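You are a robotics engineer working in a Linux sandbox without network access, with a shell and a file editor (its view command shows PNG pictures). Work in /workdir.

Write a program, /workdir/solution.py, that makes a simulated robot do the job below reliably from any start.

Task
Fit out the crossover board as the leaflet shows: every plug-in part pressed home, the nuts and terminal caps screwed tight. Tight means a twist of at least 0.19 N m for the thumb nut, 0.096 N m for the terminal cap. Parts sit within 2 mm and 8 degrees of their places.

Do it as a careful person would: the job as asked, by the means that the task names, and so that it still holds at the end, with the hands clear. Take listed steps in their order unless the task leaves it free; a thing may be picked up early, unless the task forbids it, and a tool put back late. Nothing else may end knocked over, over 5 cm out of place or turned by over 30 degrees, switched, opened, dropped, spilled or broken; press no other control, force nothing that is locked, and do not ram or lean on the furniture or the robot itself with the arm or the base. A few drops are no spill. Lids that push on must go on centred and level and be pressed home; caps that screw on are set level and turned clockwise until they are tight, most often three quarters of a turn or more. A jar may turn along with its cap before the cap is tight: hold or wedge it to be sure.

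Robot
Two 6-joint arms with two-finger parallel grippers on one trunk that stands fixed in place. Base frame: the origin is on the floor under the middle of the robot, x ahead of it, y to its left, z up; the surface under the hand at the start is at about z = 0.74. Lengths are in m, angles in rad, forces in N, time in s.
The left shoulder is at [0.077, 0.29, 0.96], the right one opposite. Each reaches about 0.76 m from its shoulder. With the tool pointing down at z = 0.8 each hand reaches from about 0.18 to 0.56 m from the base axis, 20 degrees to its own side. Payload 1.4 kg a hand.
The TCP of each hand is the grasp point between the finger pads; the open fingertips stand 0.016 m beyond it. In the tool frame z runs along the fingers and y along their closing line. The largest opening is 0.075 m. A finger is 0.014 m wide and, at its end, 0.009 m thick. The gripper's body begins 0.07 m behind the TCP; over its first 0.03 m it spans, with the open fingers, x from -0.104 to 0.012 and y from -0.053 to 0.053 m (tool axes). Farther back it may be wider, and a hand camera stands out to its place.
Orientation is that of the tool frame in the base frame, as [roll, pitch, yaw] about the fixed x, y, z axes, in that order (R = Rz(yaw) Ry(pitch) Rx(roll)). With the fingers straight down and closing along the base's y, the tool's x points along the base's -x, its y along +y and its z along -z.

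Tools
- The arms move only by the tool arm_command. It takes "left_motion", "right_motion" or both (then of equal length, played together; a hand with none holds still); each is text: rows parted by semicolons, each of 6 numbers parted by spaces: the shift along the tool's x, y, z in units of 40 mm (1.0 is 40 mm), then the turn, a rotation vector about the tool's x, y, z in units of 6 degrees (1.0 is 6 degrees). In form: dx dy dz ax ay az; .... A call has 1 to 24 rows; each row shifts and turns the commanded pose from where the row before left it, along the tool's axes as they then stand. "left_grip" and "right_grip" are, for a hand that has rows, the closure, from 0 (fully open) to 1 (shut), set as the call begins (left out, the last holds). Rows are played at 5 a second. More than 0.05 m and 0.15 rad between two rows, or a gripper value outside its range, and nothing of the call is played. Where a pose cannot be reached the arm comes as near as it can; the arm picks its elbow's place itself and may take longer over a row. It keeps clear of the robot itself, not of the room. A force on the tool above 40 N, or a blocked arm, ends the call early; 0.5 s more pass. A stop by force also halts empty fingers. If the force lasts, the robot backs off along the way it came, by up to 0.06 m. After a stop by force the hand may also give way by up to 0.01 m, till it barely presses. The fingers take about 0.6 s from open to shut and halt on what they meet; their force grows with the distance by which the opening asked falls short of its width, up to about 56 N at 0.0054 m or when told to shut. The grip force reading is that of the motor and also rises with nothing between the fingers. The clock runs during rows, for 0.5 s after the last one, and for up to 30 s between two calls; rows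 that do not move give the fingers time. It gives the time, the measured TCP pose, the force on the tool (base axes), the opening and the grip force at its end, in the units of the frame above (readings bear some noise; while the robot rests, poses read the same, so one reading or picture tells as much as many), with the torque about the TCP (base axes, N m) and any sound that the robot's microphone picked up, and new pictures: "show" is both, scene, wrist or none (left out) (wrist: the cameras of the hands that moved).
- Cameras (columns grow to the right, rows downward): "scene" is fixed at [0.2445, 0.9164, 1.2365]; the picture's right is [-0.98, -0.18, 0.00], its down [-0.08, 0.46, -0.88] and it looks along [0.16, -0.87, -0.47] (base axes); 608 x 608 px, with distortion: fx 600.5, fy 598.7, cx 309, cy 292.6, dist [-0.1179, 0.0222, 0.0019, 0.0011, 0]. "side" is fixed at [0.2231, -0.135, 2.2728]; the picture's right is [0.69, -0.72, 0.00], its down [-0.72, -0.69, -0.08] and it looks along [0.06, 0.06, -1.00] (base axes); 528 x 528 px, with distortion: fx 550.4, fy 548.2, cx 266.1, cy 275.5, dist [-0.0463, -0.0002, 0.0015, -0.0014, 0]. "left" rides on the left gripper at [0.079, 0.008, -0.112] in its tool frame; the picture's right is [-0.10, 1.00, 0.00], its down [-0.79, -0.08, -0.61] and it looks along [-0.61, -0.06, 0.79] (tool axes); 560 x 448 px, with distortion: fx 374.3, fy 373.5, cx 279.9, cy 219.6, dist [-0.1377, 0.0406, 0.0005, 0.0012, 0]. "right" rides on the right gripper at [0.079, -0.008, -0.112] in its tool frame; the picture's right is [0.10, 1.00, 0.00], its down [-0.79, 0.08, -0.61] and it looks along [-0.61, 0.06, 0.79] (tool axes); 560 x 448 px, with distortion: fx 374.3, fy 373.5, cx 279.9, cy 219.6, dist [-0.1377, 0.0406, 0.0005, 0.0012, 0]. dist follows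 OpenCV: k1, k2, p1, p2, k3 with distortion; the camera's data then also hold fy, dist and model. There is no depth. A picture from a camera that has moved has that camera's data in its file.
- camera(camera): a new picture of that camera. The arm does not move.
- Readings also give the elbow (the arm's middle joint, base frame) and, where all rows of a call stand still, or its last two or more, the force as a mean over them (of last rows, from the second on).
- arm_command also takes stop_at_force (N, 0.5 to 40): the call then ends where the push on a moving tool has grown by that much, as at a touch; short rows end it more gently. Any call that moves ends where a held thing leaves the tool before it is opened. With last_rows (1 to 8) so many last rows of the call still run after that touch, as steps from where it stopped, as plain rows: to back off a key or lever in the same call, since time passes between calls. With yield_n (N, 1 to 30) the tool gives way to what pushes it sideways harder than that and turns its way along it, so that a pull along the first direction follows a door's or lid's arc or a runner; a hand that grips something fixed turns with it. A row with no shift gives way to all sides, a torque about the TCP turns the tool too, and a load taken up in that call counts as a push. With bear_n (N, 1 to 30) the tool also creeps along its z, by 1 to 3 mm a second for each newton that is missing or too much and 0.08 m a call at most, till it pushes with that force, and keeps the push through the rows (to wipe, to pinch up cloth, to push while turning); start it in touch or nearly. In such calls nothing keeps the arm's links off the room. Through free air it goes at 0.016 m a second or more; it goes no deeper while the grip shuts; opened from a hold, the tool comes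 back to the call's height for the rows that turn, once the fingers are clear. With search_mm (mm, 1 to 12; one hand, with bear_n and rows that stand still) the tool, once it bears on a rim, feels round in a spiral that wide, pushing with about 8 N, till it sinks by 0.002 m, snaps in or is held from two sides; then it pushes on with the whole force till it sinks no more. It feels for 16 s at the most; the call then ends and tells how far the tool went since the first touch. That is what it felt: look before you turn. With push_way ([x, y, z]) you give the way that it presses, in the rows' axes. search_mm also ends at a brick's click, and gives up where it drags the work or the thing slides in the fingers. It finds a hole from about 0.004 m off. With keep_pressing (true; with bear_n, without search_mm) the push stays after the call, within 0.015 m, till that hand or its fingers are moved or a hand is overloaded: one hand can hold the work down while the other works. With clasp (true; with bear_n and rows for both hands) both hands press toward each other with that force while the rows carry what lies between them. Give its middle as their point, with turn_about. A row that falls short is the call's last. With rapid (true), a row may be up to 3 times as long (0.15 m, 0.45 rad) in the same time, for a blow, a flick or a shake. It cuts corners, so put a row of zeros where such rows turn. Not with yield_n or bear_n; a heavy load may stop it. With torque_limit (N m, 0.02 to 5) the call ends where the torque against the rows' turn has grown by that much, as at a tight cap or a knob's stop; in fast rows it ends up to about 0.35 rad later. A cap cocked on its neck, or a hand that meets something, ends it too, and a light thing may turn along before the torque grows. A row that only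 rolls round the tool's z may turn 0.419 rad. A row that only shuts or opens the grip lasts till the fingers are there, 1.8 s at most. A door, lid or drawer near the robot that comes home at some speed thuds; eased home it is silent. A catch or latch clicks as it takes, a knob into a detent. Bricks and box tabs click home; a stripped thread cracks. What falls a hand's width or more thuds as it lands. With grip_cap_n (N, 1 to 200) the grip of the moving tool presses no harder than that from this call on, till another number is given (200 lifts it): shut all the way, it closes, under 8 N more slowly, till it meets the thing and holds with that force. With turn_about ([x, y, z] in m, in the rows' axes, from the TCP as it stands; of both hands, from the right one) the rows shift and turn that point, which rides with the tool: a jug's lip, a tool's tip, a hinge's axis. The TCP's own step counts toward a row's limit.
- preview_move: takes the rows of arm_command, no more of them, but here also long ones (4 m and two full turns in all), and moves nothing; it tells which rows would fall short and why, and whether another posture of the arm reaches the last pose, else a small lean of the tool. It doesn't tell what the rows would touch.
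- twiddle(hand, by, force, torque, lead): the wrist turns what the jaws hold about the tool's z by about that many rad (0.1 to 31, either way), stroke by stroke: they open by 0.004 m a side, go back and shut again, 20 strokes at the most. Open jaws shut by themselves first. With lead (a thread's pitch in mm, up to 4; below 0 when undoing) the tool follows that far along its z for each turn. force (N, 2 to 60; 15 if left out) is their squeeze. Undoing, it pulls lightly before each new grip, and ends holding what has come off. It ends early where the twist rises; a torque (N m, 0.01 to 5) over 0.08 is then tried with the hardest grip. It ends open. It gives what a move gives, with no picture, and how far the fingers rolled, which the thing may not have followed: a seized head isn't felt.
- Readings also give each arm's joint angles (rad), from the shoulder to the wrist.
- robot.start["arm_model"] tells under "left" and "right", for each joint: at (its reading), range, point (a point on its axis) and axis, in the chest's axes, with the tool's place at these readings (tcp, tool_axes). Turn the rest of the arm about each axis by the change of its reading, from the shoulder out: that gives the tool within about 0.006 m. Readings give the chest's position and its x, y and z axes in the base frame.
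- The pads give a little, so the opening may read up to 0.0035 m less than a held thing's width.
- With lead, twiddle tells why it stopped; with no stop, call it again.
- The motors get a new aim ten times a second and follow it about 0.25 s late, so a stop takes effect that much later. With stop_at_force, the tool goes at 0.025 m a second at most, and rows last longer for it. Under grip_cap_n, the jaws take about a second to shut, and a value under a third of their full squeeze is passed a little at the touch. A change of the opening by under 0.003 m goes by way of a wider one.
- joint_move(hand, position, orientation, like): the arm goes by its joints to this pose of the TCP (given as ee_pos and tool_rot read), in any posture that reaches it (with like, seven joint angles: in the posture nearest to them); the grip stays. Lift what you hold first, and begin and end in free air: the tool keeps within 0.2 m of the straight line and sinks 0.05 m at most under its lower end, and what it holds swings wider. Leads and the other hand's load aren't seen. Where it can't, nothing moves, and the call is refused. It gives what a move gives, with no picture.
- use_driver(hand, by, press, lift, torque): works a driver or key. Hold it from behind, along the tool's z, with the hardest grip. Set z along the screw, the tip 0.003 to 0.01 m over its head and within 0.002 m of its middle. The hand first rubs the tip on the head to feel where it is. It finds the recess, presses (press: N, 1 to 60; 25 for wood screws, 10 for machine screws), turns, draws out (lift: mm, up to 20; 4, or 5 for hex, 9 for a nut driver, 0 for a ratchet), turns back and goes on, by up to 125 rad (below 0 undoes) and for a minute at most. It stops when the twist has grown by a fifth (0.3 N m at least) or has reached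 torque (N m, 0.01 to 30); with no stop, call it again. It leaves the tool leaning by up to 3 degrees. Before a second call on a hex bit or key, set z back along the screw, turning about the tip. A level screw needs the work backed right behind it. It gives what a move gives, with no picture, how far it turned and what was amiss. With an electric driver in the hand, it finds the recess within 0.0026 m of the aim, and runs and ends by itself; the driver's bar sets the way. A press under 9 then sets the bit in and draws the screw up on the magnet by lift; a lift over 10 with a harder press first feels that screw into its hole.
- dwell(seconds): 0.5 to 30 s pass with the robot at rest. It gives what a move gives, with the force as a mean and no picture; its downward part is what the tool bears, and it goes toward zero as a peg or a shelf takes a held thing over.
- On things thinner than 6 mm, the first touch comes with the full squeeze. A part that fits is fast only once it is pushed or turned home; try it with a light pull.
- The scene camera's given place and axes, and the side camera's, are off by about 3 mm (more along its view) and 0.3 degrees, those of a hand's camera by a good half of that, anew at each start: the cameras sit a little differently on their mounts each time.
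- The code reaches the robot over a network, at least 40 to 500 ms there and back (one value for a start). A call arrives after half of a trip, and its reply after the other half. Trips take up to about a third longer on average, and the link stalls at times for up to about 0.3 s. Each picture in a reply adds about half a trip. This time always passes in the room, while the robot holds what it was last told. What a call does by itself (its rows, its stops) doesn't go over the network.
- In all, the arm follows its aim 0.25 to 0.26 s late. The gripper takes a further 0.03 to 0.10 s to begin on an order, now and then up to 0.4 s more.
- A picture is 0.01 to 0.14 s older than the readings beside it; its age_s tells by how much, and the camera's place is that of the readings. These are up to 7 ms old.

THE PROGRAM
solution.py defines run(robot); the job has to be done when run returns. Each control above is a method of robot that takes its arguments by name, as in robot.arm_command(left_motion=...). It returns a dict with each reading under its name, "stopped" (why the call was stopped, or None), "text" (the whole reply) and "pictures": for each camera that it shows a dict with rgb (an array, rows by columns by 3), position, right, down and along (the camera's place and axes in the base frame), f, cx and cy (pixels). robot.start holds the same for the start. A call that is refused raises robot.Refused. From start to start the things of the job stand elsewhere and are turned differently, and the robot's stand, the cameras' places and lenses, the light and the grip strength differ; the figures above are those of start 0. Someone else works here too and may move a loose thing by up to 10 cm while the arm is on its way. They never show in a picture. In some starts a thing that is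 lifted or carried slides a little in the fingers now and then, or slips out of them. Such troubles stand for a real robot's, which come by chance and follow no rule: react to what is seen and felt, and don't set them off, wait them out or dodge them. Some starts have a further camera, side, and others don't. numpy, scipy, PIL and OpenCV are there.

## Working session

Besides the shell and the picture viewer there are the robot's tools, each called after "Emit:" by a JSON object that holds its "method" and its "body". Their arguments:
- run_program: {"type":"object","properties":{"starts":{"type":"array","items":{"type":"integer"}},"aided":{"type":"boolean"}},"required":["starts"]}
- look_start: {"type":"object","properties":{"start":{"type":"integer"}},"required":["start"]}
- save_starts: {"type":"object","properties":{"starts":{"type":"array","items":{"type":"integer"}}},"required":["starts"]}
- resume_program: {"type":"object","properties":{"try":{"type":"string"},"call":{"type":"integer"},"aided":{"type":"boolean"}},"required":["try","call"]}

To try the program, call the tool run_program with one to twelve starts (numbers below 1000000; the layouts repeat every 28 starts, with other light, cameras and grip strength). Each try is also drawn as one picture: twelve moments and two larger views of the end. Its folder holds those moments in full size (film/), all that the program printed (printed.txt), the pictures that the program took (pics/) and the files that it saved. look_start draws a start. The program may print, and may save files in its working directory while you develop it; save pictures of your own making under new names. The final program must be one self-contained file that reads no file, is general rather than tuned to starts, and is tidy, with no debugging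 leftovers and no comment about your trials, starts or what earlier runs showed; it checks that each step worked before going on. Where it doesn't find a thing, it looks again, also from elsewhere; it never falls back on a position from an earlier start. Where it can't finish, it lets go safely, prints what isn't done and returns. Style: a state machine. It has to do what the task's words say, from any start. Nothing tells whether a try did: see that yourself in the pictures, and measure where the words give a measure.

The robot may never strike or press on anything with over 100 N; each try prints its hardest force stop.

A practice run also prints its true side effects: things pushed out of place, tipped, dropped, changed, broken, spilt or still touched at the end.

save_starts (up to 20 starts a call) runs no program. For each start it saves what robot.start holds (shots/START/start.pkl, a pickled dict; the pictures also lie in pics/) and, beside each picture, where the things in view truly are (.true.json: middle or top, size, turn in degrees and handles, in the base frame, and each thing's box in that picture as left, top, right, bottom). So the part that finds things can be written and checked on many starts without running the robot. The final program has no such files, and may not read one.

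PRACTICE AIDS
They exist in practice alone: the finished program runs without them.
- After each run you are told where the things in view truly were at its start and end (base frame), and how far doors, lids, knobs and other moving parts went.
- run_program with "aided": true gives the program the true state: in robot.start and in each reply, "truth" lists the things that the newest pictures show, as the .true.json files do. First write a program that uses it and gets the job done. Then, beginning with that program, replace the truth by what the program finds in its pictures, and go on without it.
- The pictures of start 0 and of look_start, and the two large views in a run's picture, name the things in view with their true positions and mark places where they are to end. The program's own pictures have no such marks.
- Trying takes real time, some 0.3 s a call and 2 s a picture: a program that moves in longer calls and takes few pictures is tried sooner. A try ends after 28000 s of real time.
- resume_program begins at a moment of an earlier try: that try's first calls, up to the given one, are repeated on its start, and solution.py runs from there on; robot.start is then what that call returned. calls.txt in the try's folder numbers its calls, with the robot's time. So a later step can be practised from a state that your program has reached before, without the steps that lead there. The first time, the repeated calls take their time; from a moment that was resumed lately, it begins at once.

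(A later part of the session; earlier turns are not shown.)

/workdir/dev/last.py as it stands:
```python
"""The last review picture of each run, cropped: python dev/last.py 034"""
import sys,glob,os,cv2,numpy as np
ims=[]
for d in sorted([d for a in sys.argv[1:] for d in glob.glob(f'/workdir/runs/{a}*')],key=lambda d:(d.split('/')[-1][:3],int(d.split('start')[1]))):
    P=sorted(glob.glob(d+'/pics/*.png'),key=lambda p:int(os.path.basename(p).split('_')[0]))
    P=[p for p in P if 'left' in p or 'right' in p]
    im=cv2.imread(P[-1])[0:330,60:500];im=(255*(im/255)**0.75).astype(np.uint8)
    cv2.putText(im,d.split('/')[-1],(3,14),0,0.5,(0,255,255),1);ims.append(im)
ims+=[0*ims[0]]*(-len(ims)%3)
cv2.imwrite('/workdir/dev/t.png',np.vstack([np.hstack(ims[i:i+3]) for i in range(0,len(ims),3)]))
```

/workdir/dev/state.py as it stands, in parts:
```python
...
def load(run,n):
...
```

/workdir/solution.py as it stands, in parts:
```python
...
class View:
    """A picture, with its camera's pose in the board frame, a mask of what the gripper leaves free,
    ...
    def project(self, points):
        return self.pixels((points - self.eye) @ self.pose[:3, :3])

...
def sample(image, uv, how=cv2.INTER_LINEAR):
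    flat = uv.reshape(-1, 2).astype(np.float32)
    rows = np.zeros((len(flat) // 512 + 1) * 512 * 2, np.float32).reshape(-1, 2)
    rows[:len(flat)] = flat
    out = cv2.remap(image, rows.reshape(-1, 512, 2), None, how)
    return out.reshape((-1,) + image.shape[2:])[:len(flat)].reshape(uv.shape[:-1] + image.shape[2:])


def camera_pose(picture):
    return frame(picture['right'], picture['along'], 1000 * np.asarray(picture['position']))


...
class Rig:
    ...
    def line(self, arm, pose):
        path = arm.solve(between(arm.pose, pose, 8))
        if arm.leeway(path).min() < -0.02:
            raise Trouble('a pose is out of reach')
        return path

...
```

Emit:
{"method": "run_program", "body": {"starts": [164,165,166,167,168,169,170,171,172,173,174,175]}}

```text
start 164: the program ran to its end; ended at 2224 s after 902 calls; force stops 0; side effects: none; picture: runs/043_start164/film.png
truly, at the start (base frame, m): large coil middle [0.405, -0.275, 0.753], turned -89.0 degrees; medium coil middle [0.419, -0.504, 0.751], turned 157.0 degrees; small coil middle [0.542, -0.217, 0.749], turned -149.0 degrees; film capacitor middle [0.521, 0.304, 0.748], turned 154.0 degrees; box capacitor middle [0.571, 0.151, 0.746], turned -119.0 degrees; film capacitor middle [0.435, 0.19, 0.752], turned 0.0 degrees; can capacitor middle [0.393, 0.456, 0.751], turned 47.0 degrees; cement resistor middle [0.379, 0.366, 0.752], turned 78.0 degrees; power resistor middle [0.519, 0.133, 0.75], turned 47.0 degrees; cement resistor middle [0.293, 0.222, 0.746], turned 75.0 degrees; tweeter fuse middle [0.533, 0.237, 0.745], turned -70.0 degrees; link plug middle [0.52, 0.371, 0.746], turned 13.0 degrees; load plug middle [0.276, 0.448, 0.749], turned -167.0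 degrees; thumb nut middle [0.273, -0.138, 0.746], turned 82.0 degrees; thumb nut middle [0.442, -0.423, 0.746], turned 16.0 degrees; thumb nut middle [0.309, -0.237, 0.746], turned -36.0 degrees
truly, at the end (base frame, m): large coil middle [0.455, 0.125, 0.769], turned 21.0 degrees; medium coil middle [0.455, 0.04, 0.767], turned 70.0 degrees; small coil middle [0.455, -0.035, 0.765], turned -127.0 degrees; film capacitor middle [0.39, 0.135, 0.774], turned -90.0 degrees; box capacitor middle [0.39, 0.085, 0.771], turned -90.0 degrees; film capacitor middle [0.39, 0.035, 0.774], turned -90.0 degrees; can capacitor middle [0.39, -0.015, 0.777], turned 90.0 degrees; cement resistor middle [0.338, 0.135, 0.774], turned -90.0 degrees; power resistor middle [0.338, 0.084, 0.776], turned -90.0 degrees; cement resistor middle [0.338, 0.035, 0.774], turned 90.0 degrees; tweeter fuse middle [0.338, -0.02, 0.771], turned -90.0 degrees; link plug middle [0.39, -0.058, 0.772], turned 90.0 degrees; load plug middle [0.338, -0.085, 0.772], turned 90.0 degrees; thumb nut middle [0.455, -0.035, 0.78], turned 156.0 degrees; thumb nut middle [0.455, 0.04, 0.784], turned 68.0 degrees; thumb nut middle [0.455, 0.125, 0.788], turned 72.0 degrees
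FIT: the film capacitor does not go in

start 165: the program ran to its end; ended at 3870 s after 1494 calls; force stops 0; side effects: none; picture: runs/043_start165/film.png
truly, at the start (base frame, m): large coil middle [0.496, -0.132, 0.753], turned 136.0 degrees; medium coil middle [0.412, -0.342, 0.751], turned -138.0 degrees; small coil middle [0.449, -0.236, 0.749], turned -111.0 degrees; film capacitor middle [0.514, 0.387, 0.748], turned 136.0 degrees; box capacitor middle [0.278, 0.104, 0.746], turned -112.0 degrees; film capacitor middle [0.268, 0.174, 0.748], turned 37.0 degrees; can capacitor middle [0.418, 0.562, 0.751], turned -114.0 degrees; cement resistor middle [0.299, 0.268, 0.746], turned 98.0 degrees; power resistor middle [0.289, 0.398, 0.746], turned 12.0 degrees; cement resistor middle [0.557, 0.218, 0.746], turned 110.0 degrees; tweeter fuse middle [0.558, 0.291, 0.745], turned -15.0 degrees; link plug middle [0.548, 0.054, 0.746], turned -114.0 degrees; load plug middle [0.524, 0.499, 0.749], turned -154.0 degrees; thumb nut middle [0.31, -0.254, 0.746], turned -12.0 degrees; thumb nut middle [0.356, -0.173, 0.746], turned 37.0 degrees; thumb nut middle [0.275, 0.001, 0.746], turned -12.0 degrees
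truly, at the end (base frame, m): large coil middle [0.454, 0.175, 0.769], turned -149.0 degrees; medium coil middle [0.455, 0.089, 0.767], turned -123.0 degrees; small coil middle [0.455, 0.015, 0.765], turned -71.0 degrees; film capacitor middle [0.39, 0.085, 0.774], turned -90.0 degrees; box capacitor middle [0.39, 0.135, 0.771], turned 90.0 degrees; film capacitor middle [0.39, 0.185, 0.774], turned -90.0 degrees; can capacitor middle [0.349, -0.582, 0.751], turned 84.0 degrees; cement resistor middle [0.338, 0.185, 0.774], turned -90.0 degrees; power resistor middle [0.338, 0.135, 0.776], turned -90.0 degrees; cement resistor middle [0.338, 0.085, 0.774], turned -90.0 degrees; tweeter fuse middle [0.338, 0.03, 0.771], turned 90.0 degrees; link plug middle [0.39, -0.008, 0.772], turned -90.0 degrees; load plug middle [0.338, -0.035, 0.772], turned -90.0 degrees; thumb nut middle [0.455, 0.09, 0.784], turned 82.0 degrees; thumb nut middle [0.455, 0.175, 0.788], turned 151.0 degrees; thumb nut middle [0.455, 0.015, 0.78], turned 151.0 degrees
EXAMINE: a move was stopped in row 24 (left hand): the held thing left the tool; the commanded pose is now the measured one
Not done: the can capacitor at x = -10 mm, y = -35 mm on the board

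start 166: the program ran to its end; ended at 2246 s after 803 calls; force stops 0; side effects: none; picture: runs/043_start166/film.png
truly, at the start (base frame, m): large coil middle [0.29, -0.313, 0.753], turned 80.0 degrees; medium coil middle [0.304, -0.501, 0.751], turned -96.0 degrees; small coil middle [0.385, -0.378, 0.749], turned -74.0 degrees; film capacitor middle [0.421, 0.492, 0.748], turned -7.0 degrees; box capacitor middle [0.483, 0.157, 0.746], turned 165.0 degrees; film capacitor middle [0.257, 0.514, 0.748], turned -172.0 degrees; can capacitor middle [0.358, 0.174, 0.751], turned -34.0 degrees; cement resistor middle [0.479, 0.307, 0.746], turned -4.0 degrees; power resistor middle [0.242, 0.172, 0.746], turned 53.0 degrees; cement resistor middle [0.232, 0.26, 0.746], turned 82.0 degrees; tweeter fuse middle [0.475, 0.208, 0.745], turned 86.0 degrees; link plug middle [0.429, 0.294, 0.746], turned -42.0 degrees; load plug middle [0.248, 0.338, 0.749], turned -135.0 degrees; thumb nut middle [0.321, -0.382, 0.746], turned -103.0 degrees; thumb nut middle [0.47, -0.136, 0.746], turned 173.0 degrees; thumb nut middle [0.451, -0.44, 0.746], turned -58.0 degrees
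truly, at the end (base frame, m): large coil middle [0.405, 0.074, 0.769], turned 36.0 degrees; medium coil middle [0.405, -0.01, 0.767], turned -108.0 degrees; small coil middle [0.404, -0.086, 0.765], turned 173.0 degrees; film capacitor middle [0.34, 0.085, 0.774], turned -90.0 degrees; box capacitor middle [0.34, 0.035, 0.771], turned 90.0 degrees; film capacitor middle [0.34, -0.015, 0.774], turned 90.0 degrees; can capacitor middle [0.34, -0.065, 0.777], turned 90.0 degrees; cement resistor middle [0.288, -0.015, 0.774], turned 90.0 degrees; power resistor middle [0.288, 0.035, 0.776], turned 90.0 degrees; cement resistor middle [0.288, 0.085, 0.774], turned 90.0 degrees; tweeter fuse middle [0.288, -0.07, 0.771], turned -90.0 degrees; link plug middle [0.34, -0.108, 0.772], turned 90.0 degrees; load plug middle [0.288, -0.135, 0.773], turned 90.0 degrees; thumb nut middle [0.405, -0.085, 0.78], turned 47.0 degrees; thumb nut middle [0.405, 0.075, 0.788], turned -115.0 degrees; thumb nut middle [0.405, -0.01, 0.784], turned 30.0 degrees
PICK: a move was stopped in row 5 (right hand): the held thing left the tool; the commanded pose is now the measured one
FIT: the medium coil has moved in the fingers

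start 167: the program ran to its end; ended at 1899 s after 790 calls; force stops 0; side effects: none; picture: runs/043_start167/film.png
truly, at the start (base frame, m): large coil middle [0.359, -0.261, 0.753], turned 171.0 degrees; medium coil middle [0.494, -0.308, 0.751], turned 45.0 degrees; small coil middle [0.428, -0.228, 0.749], turned 18.0 degrees; film capacitor middle [0.331, 0.305, 0.748], turned 134.0 degrees; box capacitor middle [0.564, 0.239, 0.746], turned -137.0 degrees; film capacitor middle [0.428, 0.502, 0.748], turned -127.0 degrees; can capacitor middle [0.624, 0.253, 0.751], turned 102.0 degrees; cement resistor middle [0.339, 0.243, 0.746], turned 81.0 degrees; power resistor middle [0.604, 0.309, 0.746], turned 115.0 degrees; cement resistor middle [0.525, 0.429, 0.746], turned 86.0 degrees; tweeter fuse middle [0.345, 0.489, 0.745], turned -136.0 degrees; link plug middle [0.464, 0.401, 0.752], turned -96.0 degrees; load plug middle [0.347, 0.428, 0.749], turned -19.0 degrees; thumb nut middle [0.566, -0.296, 0.746], turned 94.0 degrees; thumb nut middle [0.606, -0.064, 0.746], turned 169.0 degrees; thumb nut middle [0.567, -0.144, 0.746], turned 88.0 degrees
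truly, at the end (base frame, m): large coil middle [0.504, 0.125, 0.769], turned -180.0 degrees; medium coil middle [0.505, 0.039, 0.767], turned 113.0 degrees; small coil middle [0.504, -0.035, 0.765], turned 64.0 degrees; film capacitor middle [0.44, 0.035, 0.774], turned 90.0 degrees; box capacitor middle [0.44, 0.085, 0.771], turned -90.0 degrees; film capacitor middle [0.44, 0.135, 0.774], turned -90.0 degrees; can capacitor middle [0.44, -0.015, 0.777], turned -90.0 degrees; cement resistor middle [0.388, 0.035, 0.774], turned 90.0 degrees; power resistor middle [0.388, 0.085, 0.776], turned -90.0 degrees; cement resistor middle [0.388, 0.135, 0.774], turned -90.0 degrees; tweeter fuse middle [0.388, -0.02, 0.771], turned -90.0 degrees; link plug middle [0.44, -0.058, 0.772], turned 90.0 degrees; load plug middle [0.388, -0.085, 0.772], turned -90.0 degrees; thumb nut middle [0.505, 0.125, 0.788], turned 174.0 degrees; thumb nut middle [0.505, 0.04, 0.784], turned -161.0 degrees; thumb nut middle [0.505, -0.035, 0.78], turned 150.0 degrees

start 168: the program ran to its end; ended at 1830 s after 761 calls; force stops 0; side effects: none; picture: runs/043_start168/film.png
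truly, at the start (base frame, m): large coil middle [0.317, -0.516, 0.753], turned -157.0 degrees; medium coil middle [0.599, -0.279, 0.751], turned -36.0 degrees; small coil middle [0.274, 0.015, 0.749], turned 57.0 degrees; film capacitor middle [0.568, 0.109, 0.748], turned -114.0 degrees; box capacitor middle [0.404, 0.336, 0.746], turned 35.0 degrees; film capacitor middle [0.309, 0.472, 0.748], turned -93.0 degrees; can capacitor middle [0.298, 0.167, 0.751], turned 23.0 degrees; cement resistor middle [0.555, 0.01, 0.746], turned 111.0 degrees; power resistor middle [0.485, 0.428, 0.746], turned 67.0 degrees; cement resistor middle [0.286, 0.251, 0.746], turned -66.0 degrees; tweeter fuse middle [0.496, 0.342, 0.745], turned -126.0 degrees; link plug middle [0.573, 0.217, 0.746], turned 45.0 degrees; load plug middle [0.354, 0.142, 0.764], turned -105.0 degrees; thumb nut middle [0.522, -0.435, 0.746], turned 71.0 degrees; thumb nut middle [0.33, -0.271, 0.746], turned -98.0 degrees; thumb nut middle [0.457, -0.222, 0.746], turned 87.0 degrees
truly, at the end (base frame, m): large coil middle [0.455, 0.074, 0.769], turned -127.0 degrees; medium coil middle [0.454, -0.011, 0.767], turned 2.0 degrees; small coil middle [0.454, -0.086, 0.765], turned 161.0 degrees; film capacitor middle [0.39, 0.085, 0.774], turned 90.0 degrees; box capacitor middle [0.39, 0.035, 0.771], turned 90.0 degrees; film capacitor middle [0.39, -0.015, 0.774], turned 90.0 degrees; can capacitor middle [0.39, -0.065, 0.777], turned 90.0 degrees; cement resistor middle [0.338, 0.085, 0.774], turned 90.0 degrees; power resistor middle [0.338, 0.035, 0.776], turned 90.0 degrees; cement resistor middle [0.338, -0.015, 0.774], turned 90.0 degrees; tweeter fuse middle [0.338, -0.07, 0.771], turned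 90.0 degrees; link plug middle [0.39, -0.108, 0.772], turned 90.0 degrees; load plug middle [0.338, -0.135, 0.772], turned -90.0 degrees; thumb nut middle [0.455, 0.075, 0.788], turned 178.0 degrees; thumb nut middle [0.455, -0.085, 0.78], turned -12.0 degrees; thumb nut middle [0.455, -0.01, 0.784], turned 145.0 degrees

start 169: the program ran to its end; ended at 2097 s after 885 calls; force stops 0; side effects: none; picture: runs/043_start169/film.png
truly, at the start (base frame, m): large coil middle [0.419, -0.329, 0.753], turned 83.0 degrees; medium coil middle [0.589, -0.353, 0.751], turned -110.0 degrees; small coil middle [0.587, -0.143, 0.749], turned 42.0 degrees; film capacitor middle [0.584, 0.251, 0.748], turned -80.0 degrees; box capacitor middle [0.607, 0.047, 0.746], turned -113.0 degrees; film capacitor middle [0.68, 0.489, 0.748], turned 12.0 degrees; can capacitor middle [0.505, 0.193, 0.761], turned 155.0 degrees; cement resistor middle [0.436, 0.421, 0.746], turned 83.0 degrees; power resistor middle [0.349, 0.415, 0.746], turned -105.0 degrees; cement resistor middle [0.666, 0.325, 0.746], turned 62.0 degrees; tweeter fuse middle [0.351, 0.229, 0.745], turned -128.0 degrees; link plug middle [0.602, 0.501, 0.746], turned 162.0 degrees; load plug middle [0.538, 0.464, 0.749], turned -98.0 degrees; thumb nut middle [0.364, -0.187, 0.746], turned -165.0 degrees; thumb nut middle [0.36, -0.417, 0.746], turned 17.0 degrees; thumb nut middle [0.483, -0.212, 0.746], turned -106.0 degrees
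truly, at the end (base frame, m): large coil middle [0.505, 0.125, 0.769], turned -172.0 degrees; medium coil middle [0.504, 0.04, 0.767], turned -87.0 degrees; small coil middle [0.505, -0.035, 0.765], turned 58.0 degrees; film capacitor middle [0.44, 0.035, 0.773], turned -90.0 degrees; box capacitor middle [0.44, 0.085, 0.771], turned -90.0 degrees; film capacitor middle [0.44, 0.135, 0.774], turned 90.0 degrees; can capacitor middle [0.44, -0.015, 0.777], turned 90.0 degrees; cement resistor middle [0.388, 0.035, 0.774], turned -90.0 degrees; power resistor middle [0.388, 0.085, 0.776], turned 90.0 degrees; cement resistor middle [0.388, 0.135, 0.774], turned -90.0 degrees; tweeter fuse middle [0.388, -0.02, 0.771], turned 90.0 degrees; link plug middle [0.44, -0.058, 0.772], turned 90.0 degrees; load plug middle [0.388, -0.085, 0.772], turned 90.0 degrees; thumb nut middle [0.505, -0.035, 0.78], turned -166.0 degrees; thumb nut middle [0.505, 0.125, 0.788], turned -54.0 degrees; thumb nut middle [0.505, 0.04, 0.784], turned -21.0 degrees
FIT: the cement resistor has moved in the fingers
FIT: the part has slipped out of the fingers
SEARCH: a move was stopped in row 1 (right hand): the held thing left the tool; the commanded pose is now the measured one

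start 170: the program ran to its end; ended at 2262 s after 896 calls; force stops 0; side effects: none; picture: runs/043_start170/film.png
truly, at the start (base frame, m): large coil middle [0.409, -0.268, 0.753], turned 164.0 degrees; medium coil middle [0.572, -0.288, 0.751], turned 22.0 degrees; small coil middle [0.502, -0.419, 0.749], turned -24.0 degrees; film capacitor middle [0.627, -0.078, 0.748], turned 13.0 degrees; box capacitor middle [0.395, 0.359, 0.746], turned 70.0 degrees; film capacitor middle [0.4, 0.501, 0.748], turned -164.0 degrees; can capacitor middle [0.608, 0.274, 0.751], turned -3.0 degrees; cement resistor middle [0.392, 0.298, 0.746], turned 131.0 degrees; power resistor middle [0.674, 0.361, 0.746], turned 142.0 degrees; cement resistor middle [0.499, 0.457, 0.746], turned 48.0 degrees; tweeter fuse middle [0.639, 0.185, 0.745], turned 25.0 degrees; link plug middle [0.501, 0.175, 0.746], turned 48.0 degrees; load plug middle [0.36, 0.121, 0.749], turned -84.0 degrees; thumb nut middle [0.456, -0.353, 0.746], turned -61.0 degrees; thumb nut middle [0.386, -0.506, 0.746], turned 79.0 degrees; thumb nut middle [0.577, -0.204, 0.746], turned 79.0 degrees
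truly, at the end (base frame, m): large coil middle [0.554, 0.075, 0.769], turned 142.0 degrees; medium coil middle [0.555, -0.009, 0.767], turned 23.0 degrees; small coil middle [0.554, -0.085, 0.765], turned -2.0 degrees; film capacitor middle [0.49, 0.085, 0.774], turned 90.0 degrees; box capacitor middle [0.49, 0.035, 0.771], turned -90.0 degrees; film capacitor middle [0.49, -0.015, 0.774], turned 90.0 degrees; can capacitor middle [0.49, -0.065, 0.777], turned -90.0 degrees; cement resistor middle [0.438, 0.085, 0.774], turned -90.0 degrees; power resistor middle [0.438, 0.035, 0.776], turned -90.0 degrees; cement resistor middle [0.438, -0.015, 0.774], turned 90.0 degrees; tweeter fuse middle [0.438, -0.07, 0.771], turned -90.0 degrees; link plug middle [0.49, -0.108, 0.772], turned 90.0 degrees; load plug middle [0.438, -0.135, 0.772], turned -90.0 degrees; thumb nut middle [0.555, -0.01, 0.784], turned 32.0 degrees; thumb nut middle [0.555, -0.085, 0.78], turned -133.0 degrees; thumb nut middle [0.555, 0.075, 0.788], turned -42.0 degrees

start 171: the program ran to its end; ended at 1928 s after 829 calls; force stops 0; side effects: none; picture: runs/043_start171/film.png
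truly, at the start (base frame, m): large coil middle [0.64, -0.314, 0.753], turned 80.0 degrees; medium coil middle [0.544, -0.162, 0.751], turned 134.0 degrees; small coil middle [0.44, -0.32, 0.749], turned 53.0 degrees; film capacitor middle [0.513, 0.195, 0.748], turned -33.0 degrees; box capacitor middle [0.278, -0.05, 0.746], turned 92.0 degrees; film capacitor middle [0.341, 0.517, 0.748], turned 28.0 degrees; can capacitor middle [0.299, 0.28, 0.751], turned 27.0 degrees; cement resistor middle [0.591, 0.22, 0.746], turned -61.0 degrees; power resistor middle [0.557, 0.418, 0.746], turned 30.0 degrees; cement resistor middle [0.405, 0.17, 0.746], turned -21.0 degrees; tweeter fuse middle [0.295, 0.366, 0.745], turned -21.0 degrees; link plug middle [0.514, 0.318, 0.746], turned -35.0 degrees; load plug middle [0.273, 0.049, 0.749], turned -173.0 degrees; thumb nut middle [0.539, -0.014, 0.746], turned -122.0 degrees; thumb nut middle [0.446, -0.224, 0.746], turned 32.0 degrees; thumb nut middle [0.374, -0.271, 0.746], turned 76.0 degrees
truly, at the end (base frame, m): large coil middle [0.455, 0.074, 0.769], turned 81.0 degrees; medium coil middle [0.455, -0.011, 0.767], turned 172.0 degrees; small coil middle [0.455, -0.086, 0.765], turned 68.0 degrees; film capacitor middle [0.39, 0.085, 0.774], turned 90.0 degrees; box capacitor middle [0.39, 0.035, 0.771], turned -90.0 degrees; film capacitor middle [0.39, -0.015, 0.774], turned 90.0 degrees; can capacitor middle [0.39, -0.065, 0.777], turned -90.0 degrees; cement resistor middle [0.338, -0.015, 0.774], turned 90.0 degrees; power resistor middle [0.338, 0.035, 0.776], turned -90.0 degrees; cement resistor middle [0.338, 0.085, 0.774], turned -90.0 degrees; tweeter fuse middle [0.338, -0.07, 0.771], turned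 -90.0 degrees; link plug middle [0.39, -0.108, 0.772], turned 90.0 degrees; load plug middle [0.338, -0.135, 0.772], turned -90.0 degrees; thumb nut middle [0.455, 0.075, 0.788], turned -59.0 degrees; thumb nut middle [0.455, -0.085, 0.78], turned -161.0 degrees; thumb nut middle [0.455, -0.01, 0.784], turned -130.0 degrees
PICK: the fingers have met something

start 172: the program ran to its end; ended at 2002 s after 825 calls; force stops 0; side effects: none; picture: runs/043_start172/film.png
truly, at the start (base frame, m): large coil middle [0.426, -0.529, 0.753], turned -43.0 degrees; medium coil middle [0.317, -0.309, 0.751], turned -30.0 degrees; small coil middle [0.516, -0.502, 0.749], turned -76.0 degrees; film capacitor middle [0.592, 0.182, 0.748], turned 82.0 degrees; box capacitor middle [0.32, 0.346, 0.746], turned -122.0 degrees; film capacitor middle [0.535, 0.133, 0.748], turned 73.0 degrees; can capacitor middle [0.62, 0.237, 0.751], turned 6.0 degrees; cement resistor middle [0.345, 0.246, 0.746], turned 22.0 degrees; power resistor middle [0.316, 0.094, 0.746], turned -80.0 degrees; cement resistor middle [0.57, 0.309, 0.746], turned 154.0 degrees; tweeter fuse middle [0.342, 0.147, 0.745], turned -93.0 degrees; link plug middle [0.595, -0.002, 0.746], turned 160.0 degrees; load plug middle [0.327, -0.167, 0.749], turned -175.0 degrees; thumb nut middle [0.327, -0.08, 0.746], turned 158.0 degrees; thumb nut middle [0.414, -0.279, 0.746], turned 13.0 degrees; thumb nut middle [0.348, -0.421, 0.746], turned -27.0 degrees
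truly, at the end (base frame, m): large coil middle [0.505, 0.025, 0.769], turned -5.0 degrees; medium coil middle [0.505, -0.061, 0.767], turned -105.0 degrees; small coil middle [0.504, -0.136, 0.765], turned -31.0 degrees; film capacitor middle [0.44, 0.035, 0.774], turned -90.0 degrees; box capacitor middle [0.44, -0.015, 0.771], turned -90.0 degrees; film capacitor middle [0.44, -0.065, 0.774], turned -90.0 degrees; can capacitor middle [0.44, -0.115, 0.777], turned -90.0 degrees; cement resistor middle [0.388, -0.065, 0.774], turned 90.0 degrees; power resistor middle [0.388, -0.015, 0.776], turned -90.0 degrees; cement resistor middle [0.388, 0.035, 0.774], turned -90.0 degrees; tweeter fuse middle [0.388, -0.12, 0.771], turned 90.0 degrees; link plug middle [0.44, -0.158, 0.772], turned 90.0 degrees; load plug middle [0.387, -0.185, 0.772], turned 90.0 degrees; thumb nut middle [0.505, -0.135, 0.78], turned -113.0 degrees; thumb nut middle [0.505, -0.06, 0.784], turned 82.0 degrees; thumb nut middle [0.505, 0.025, 0.788], turned 1.0 degrees

start 173: the program ran to its end; ended at 1958 s after 847 calls; force stops 0; side effects: none; picture: runs/043_start173/film.png
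truly, at the start (base frame, m): large coil middle [0.424, -0.6, 0.753], turned -139.0 degrees; medium coil middle [0.428, -0.453, 0.751], turned -34.0 degrees; small coil middle [0.51, -0.399, 0.749], turned 171.0 degrees; film capacitor middle [0.584, -0.056, 0.748], turned 174.0 degrees; box capacitor middle [0.618, 0.024, 0.746], turned 59.0 degrees; film capacitor middle [0.537, 0.096, 0.748], turned 2.0 degrees; can capacitor middle [0.582, 0.339, 0.751], turned 40.0 degrees; cement resistor middle [0.517, 0.427, 0.746], turned -165.0 degrees; power resistor middle [0.338, 0.203, 0.746], turned 49.0 degrees; cement resistor middle [0.367, 0.095, 0.75], turned 3.0 degrees; tweeter fuse middle [0.593, 0.195, 0.745], turned 179.0 degrees; link plug middle [0.341, 0.302, 0.746], turned 136.0 degrees; load plug middle [0.325, -0.034, 0.749], turned 85.0 degrees; thumb nut middle [0.362, -0.359, 0.746], turned 75.0 degrees; thumb nut middle [0.498, -0.297, 0.746], turned -4.0 degrees; thumb nut middle [0.588, -0.265, 0.746], turned -127.0 degrees
truly, at the end (base frame, m): large coil middle [0.505, 0.026, 0.769], turned -57.0 degrees; medium coil middle [0.504, -0.06, 0.767], turned -169.0 degrees; small coil middle [0.505, -0.135, 0.765], turned -160.0 degrees; film capacitor middle [0.44, -0.065, 0.774], turned -90.0 degrees; box capacitor middle [0.44, -0.015, 0.771], turned 90.0 degrees; film capacitor middle [0.44, 0.035, 0.774], turned -90.0 degrees; can capacitor middle [0.44, -0.115, 0.777], turned 90.0 degrees; cement resistor middle [0.388, 0.035, 0.774], turned 90.0 degrees; power resistor middle [0.388, -0.015, 0.776], turned 90.0 degrees; cement resistor middle [0.388, -0.065, 0.774], turned 90.0 degrees; tweeter fuse middle [0.388, -0.12, 0.771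], turned -90.0 degrees; link plug middle [0.44, -0.158, 0.772], turned -90.0 degrees; load plug middle [0.388, -0.185, 0.772], turned -90.0 degrees; thumb nut middle [0.505, -0.06, 0.784], turned -136.0 degrees; thumb nut middle [0.505, -0.135, 0.78], turned 141.0 degrees; thumb nut middle [0.505, 0.025, 0.788], turned -91.0 degrees
PICK: the fingers have met something

start 174: the program ran to its end; ended at 2002 s after 828 calls; force stops 0; side effects: none; picture: runs/043_start174/film.png
truly, at the start (base frame, m): large coil middle [0.458, -0.332, 0.753], turned -93.0 degrees; medium coil middle [0.265, -0.172, 0.751], turned -29.0 degrees; small coil middle [0.706, -0.35, 0.749], turned -54.0 degrees; film capacitor middle [0.529, -0.037, 0.748], turned 106.0 degrees; box capacitor middle [0.295, 0.18, 0.746], turned -132.0 degrees; film capacitor middle [0.286, 0.264, 0.748], turned -19.0 degrees; can capacitor middle [0.493, 0.266, 0.751], turned -5.0 degrees; cement resistor middle [0.543, 0.309, 0.746], turned 121.0 degrees; power resistor middle [0.502, 0.398, 0.746], turned -4.0 degrees; cement resistor middle [0.288, 0.122, 0.746], turned 155.0 degrees; tweeter fuse middle [0.559, 0.41, 0.745], turned 166.0 degrees; link plug middle [0.625, 0.206, 0.746], turned 95.0 degrees; load plug middle [0.492, 0.106, 0.749], turned -31.0 degrees; thumb nut middle [0.361, -0.275, 0.746], turned 3.0 degrees; thumb nut middle [0.535, -0.312, 0.746], turned -10.0 degrees; thumb nut middle [0.388, -0.53, 0.746], turned 137.0 degrees
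truly, at the end (base frame, m): large coil middle [0.455, 0.025, 0.769], turned -17.0 degrees; medium coil middle [0.454, -0.06, 0.767], turned 130.0 degrees; small coil middle [0.455, -0.135, 0.765], turned 178.0 degrees; film capacitor middle [0.39, 0.035, 0.774], turned -90.0 degrees; box capacitor middle [0.39, -0.015, 0.771], turned -90.0 degrees; film capacitor middle [0.39, -0.065, 0.774], turned -90.0 degrees; can capacitor middle [0.39, -0.115, 0.777], turned 90.0 degrees; cement resistor middle [0.338, 0.035, 0.774], turned 90.0 degrees; power resistor middle [0.338, -0.015, 0.776], turned 90.0 degrees; cement resistor middle [0.338, -0.065, 0.774], turned 90.0 degrees; tweeter fuse middle [0.338, -0.12, 0.771], turned 90.0 degrees; link plug middle [0.39, -0.158, 0.772], turned 90.0 degrees; load plug middle [0.338, -0.185, 0.772], turned -90.0 degrees; thumb nut middle [0.455, -0.135, 0.78], turned 139.0 degrees; thumb nut middle [0.455, -0.06, 0.784], turned 142.0 degrees; thumb nut middle [0.455, 0.025, 0.788], turned -147.0 degrees

start 175: the program ran to its end; ended at 2625 s after 968 calls; force stops 0; side effects: none; picture: runs/043_start175/film.png
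truly, at the start (base frame, m): large coil middle [0.457, -0.242, 0.753], turned 9.0 degrees; medium coil middle [0.656, -0.281, 0.751], turned 164.0 degrees; small coil middle [0.375, 0.023, 0.749], turned -68.0 degrees; film capacitor middle [0.666, 0.414, 0.748], turned 73.0 degrees; box capacitor middle [0.505, 0.325, 0.746], turned 177.0 degrees; film capacitor middle [0.607, 0.279, 0.748], turned 47.0 degrees; can capacitor middle [0.407, 0.204, 0.751], turned -131.0 degrees; cement resistor middle [0.622, 0.206, 0.746], turned 134.0 degrees; power resistor middle [0.709, 0.332, 0.746], turned 143.0 degrees; cement resistor middle [0.485, 0.245, 0.746], turned 97.0 degrees; tweeter fuse middle [0.391, 0.267, 0.745], turned -39.0 degrees; link plug middle [0.392, 0.453, 0.746], turned 165.0 degrees; load plug middle [0.498, 0.511, 0.749], turned 77.0 degrees; thumb nut middle [0.464, -0.423, 0.746], turned 127.0 degrees; thumb nut middle [0.619, -0.018, 0.746], turned 42.0 degrees; thumb nut middle [0.456, -0.153, 0.746], turned -163.0 degrees
truly, at the end (base frame, m): large coil middle [0.554, 0.125, 0.769], turned 55.0 degrees; medium coil middle [0.555, 0.04, 0.767], turned -147.0 degrees; small coil middle [0.554, -0.035, 0.765], turned -108.0 degrees; film capacitor middle [0.49, 0.035, 0.774], turned -90.0 degrees; box capacitor middle [0.49, 0.085, 0.771], turned 90.0 degrees; film capacitor middle [0.49, 0.135, 0.774], turned -90.0 degrees; can capacitor middle [0.49, -0.015, 0.777], turned -90.0 degrees; cement resistor middle [0.438, 0.035, 0.774], turned 90.0 degrees; power resistor middle [0.438, 0.085, 0.776], turned -90.0 degrees; cement resistor middle [0.438, 0.135, 0.774], turned -90.0 degrees; tweeter fuse middle [0.438, -0.02, 0.771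], turned 90.0 degrees; link plug middle [0.49, -0.058, 0.772], turned -90.0 degrees; load plug middle [0.438, -0.085, 0.772], turned 90.0 degrees; thumb nut middle [0.555, 0.125, 0.788], turned -18.0 degrees; thumb nut middle [0.555, 0.04, 0.784], turned 85.0 degrees; thumb nut middle [0.555, -0.035, 0.78], turned 145.0 degrees
```

View /workdir/runs/043_start165/film.png

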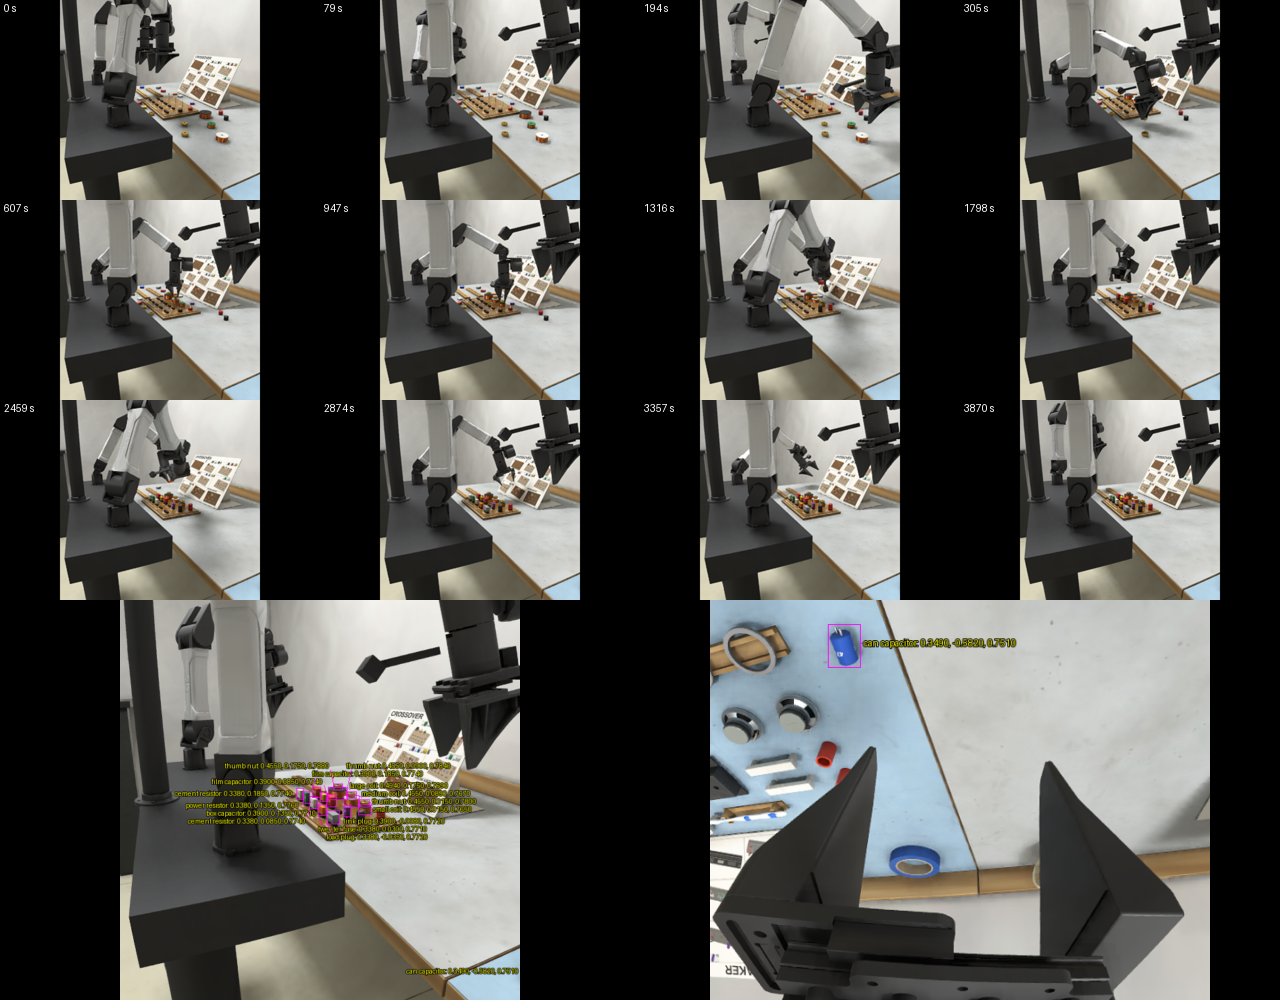

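```bash
cd /workdir; python dev/last.py 043
```

```text
(no output)
```

View /workdir/dev/t.png

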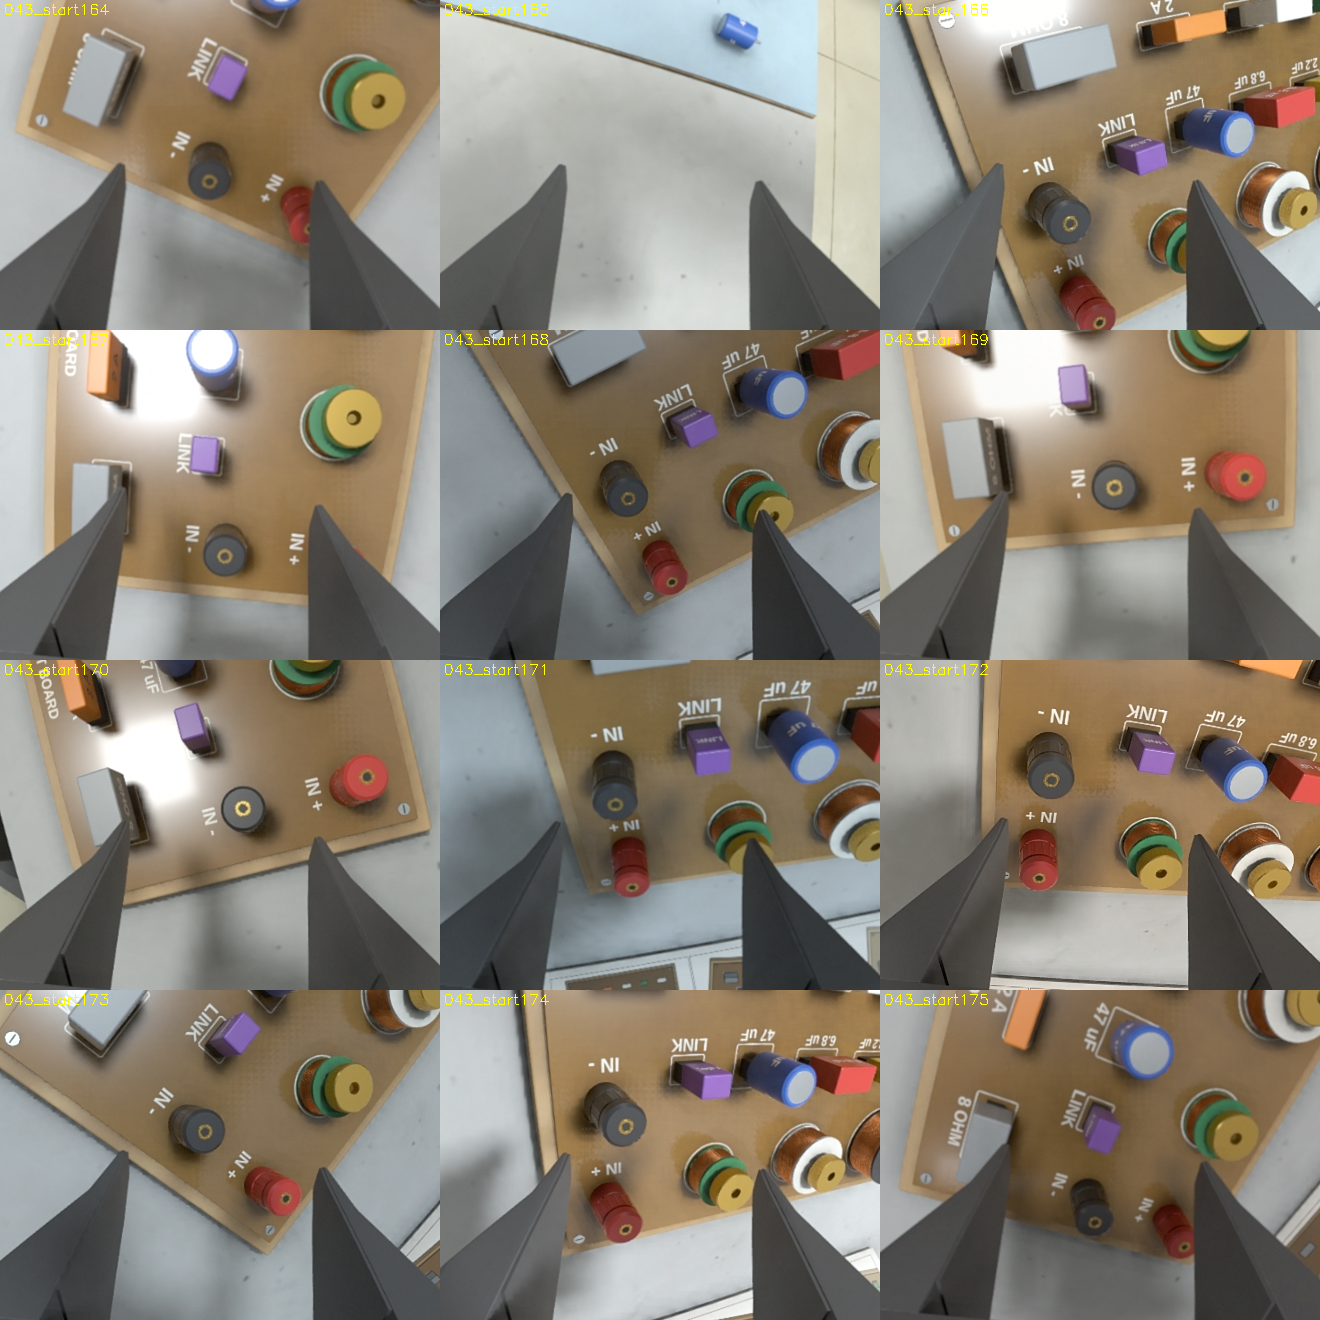

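```bash
cd /workdir; cat dev/state.py | head -30; python - <<'E'
import cv2,numpy as np,pickle,os,sys
sys.path.insert(0,'.')
import solution as S
B={0:(400,-30),1:(450,20),2:(500,-30),3:(400,-30),4:(450,-80),5:(450,-80),6:(400,-80),7:(500,20),8:(450,-30),9:(350,70),10:(350,120),11:(400,-30),12:(400,-30),13:(400,20),14:(350,20),15:(400,70),16:(450,120),17:(450,-30),18:(500,70),19:(400,70),20:(450,70),21:(400,-80),22:(400,-80),23:(350,70),24:(400,20),25:(400,70),26:(350,-30),27:(450,20)}
ims=[]
for s in range(40):
    bx,by=B[s%28]
    st=pickle.load(open(f'shots/{s}/start.pkl','rb'))
    for cam in ('side','scene'):
        if cam not in st['pictures']: continue
        p=st['pictures'][cam];v=S.View(p,S.camera_pose(p))
        x,y=np.meshgrid(np.arange(-200,400,1.5),np.arange(-950,-550,1.5),indexing='ij')
        g=np.stack([x+bx,y+by,0*x+745],-1);uv=v.project(g)
        im=S.sample(v.rgb,uv)[...,::-1].copy()
        blue=((im[...,0].astype(int)-im[...,2])>30).mean()
        for Y in (-600,-700,-800): cv2.line(im,(int((Y+950)/1.5),0),(int((Y+950)/1.5),400),(0,0,255),1)
        cv2.putText(im,f'{s} {cam}',(3,14),0,0.5,(0,255,255),1);ims.append((blue,im))
ims=[i for _,i in sorted(ims,key=lambda e:-e[0])[:10]]
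cv2.imwrite('dev/t.png',np.vstack([np.hstack(ims[i:i+5]) for i in range(0,len(ims),5)]))
E
```

```text
"""Replay a run and pickle the rig's state (at calls, or on entering methods) so it can be loaded under the current sources."""
import sys,pickle,io,copy,numpy as np
sys.path[:0]=['/workdir/dev','/workdir/src']
def save(run,uptos,methods=()):
    import replay as RP
    def prepare(S,R):
        def hook(cls,name,always):
            old=getattr(cls,name)
            def new(self,*a,**k):
                if always or R.n in uptos: dump(self,R.n,name*always,a if always else ())
                return old(self,*a,**k)
            setattr(cls,name,new)
        hook(S.Rig,'call',False);hook(S.Mover,'picture',False)
        for name in methods: hook(S.Fitter,name,True)
    def dump(m,n,name,a):
        d={k:v for k,v in m.__dict__.items() if k not in('robot','reply')};d['args']=a
        pickle.dump(d,open(f'/tmp/state_{run.split("_")[0]}_{run.split("start")[1]}_{n}{name}.pkl','wb'));print('saved',n,name,flush=True)
    RP.replay(run,max(uptos),prepare=prepare)
def load(run,n):
    import n_main as N, replay as RP,os
    class U(pickle.Unpickler):
        def find_class(s,mod,name): return getattr(N,name) if mod=='sol' else super().find_class(mod,name)
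    f=f'/tmp/state_{run.split("_")[0]}_{run.split("start")[1]}_{n}.pkl'
    d=U(open(f if os.path.exists(f) else f'/tmp/state_{run[:3]}_{n}.pkl','rb')).load()
    m=N.Fitter.__new__(N.Fitter);m.__dict__.update(d);m.robot=RP.Replay(run) if os.path.exists(f'/workdir/runs/{run}/pics') else None
    def fix(x):
        if isinstance(x,N.Place): return next(q for q in N.PLACES if (q.x,q.y,q.z)==(x.x,x.y,x.z))
        if isinstance(x,N.Kind): return next(k for k in N.KINDS if k.name==x.name)
        if isinstance(x,N.Part): x.kind=fix(x.kind);x.place=fix(x.place)
        return x
```

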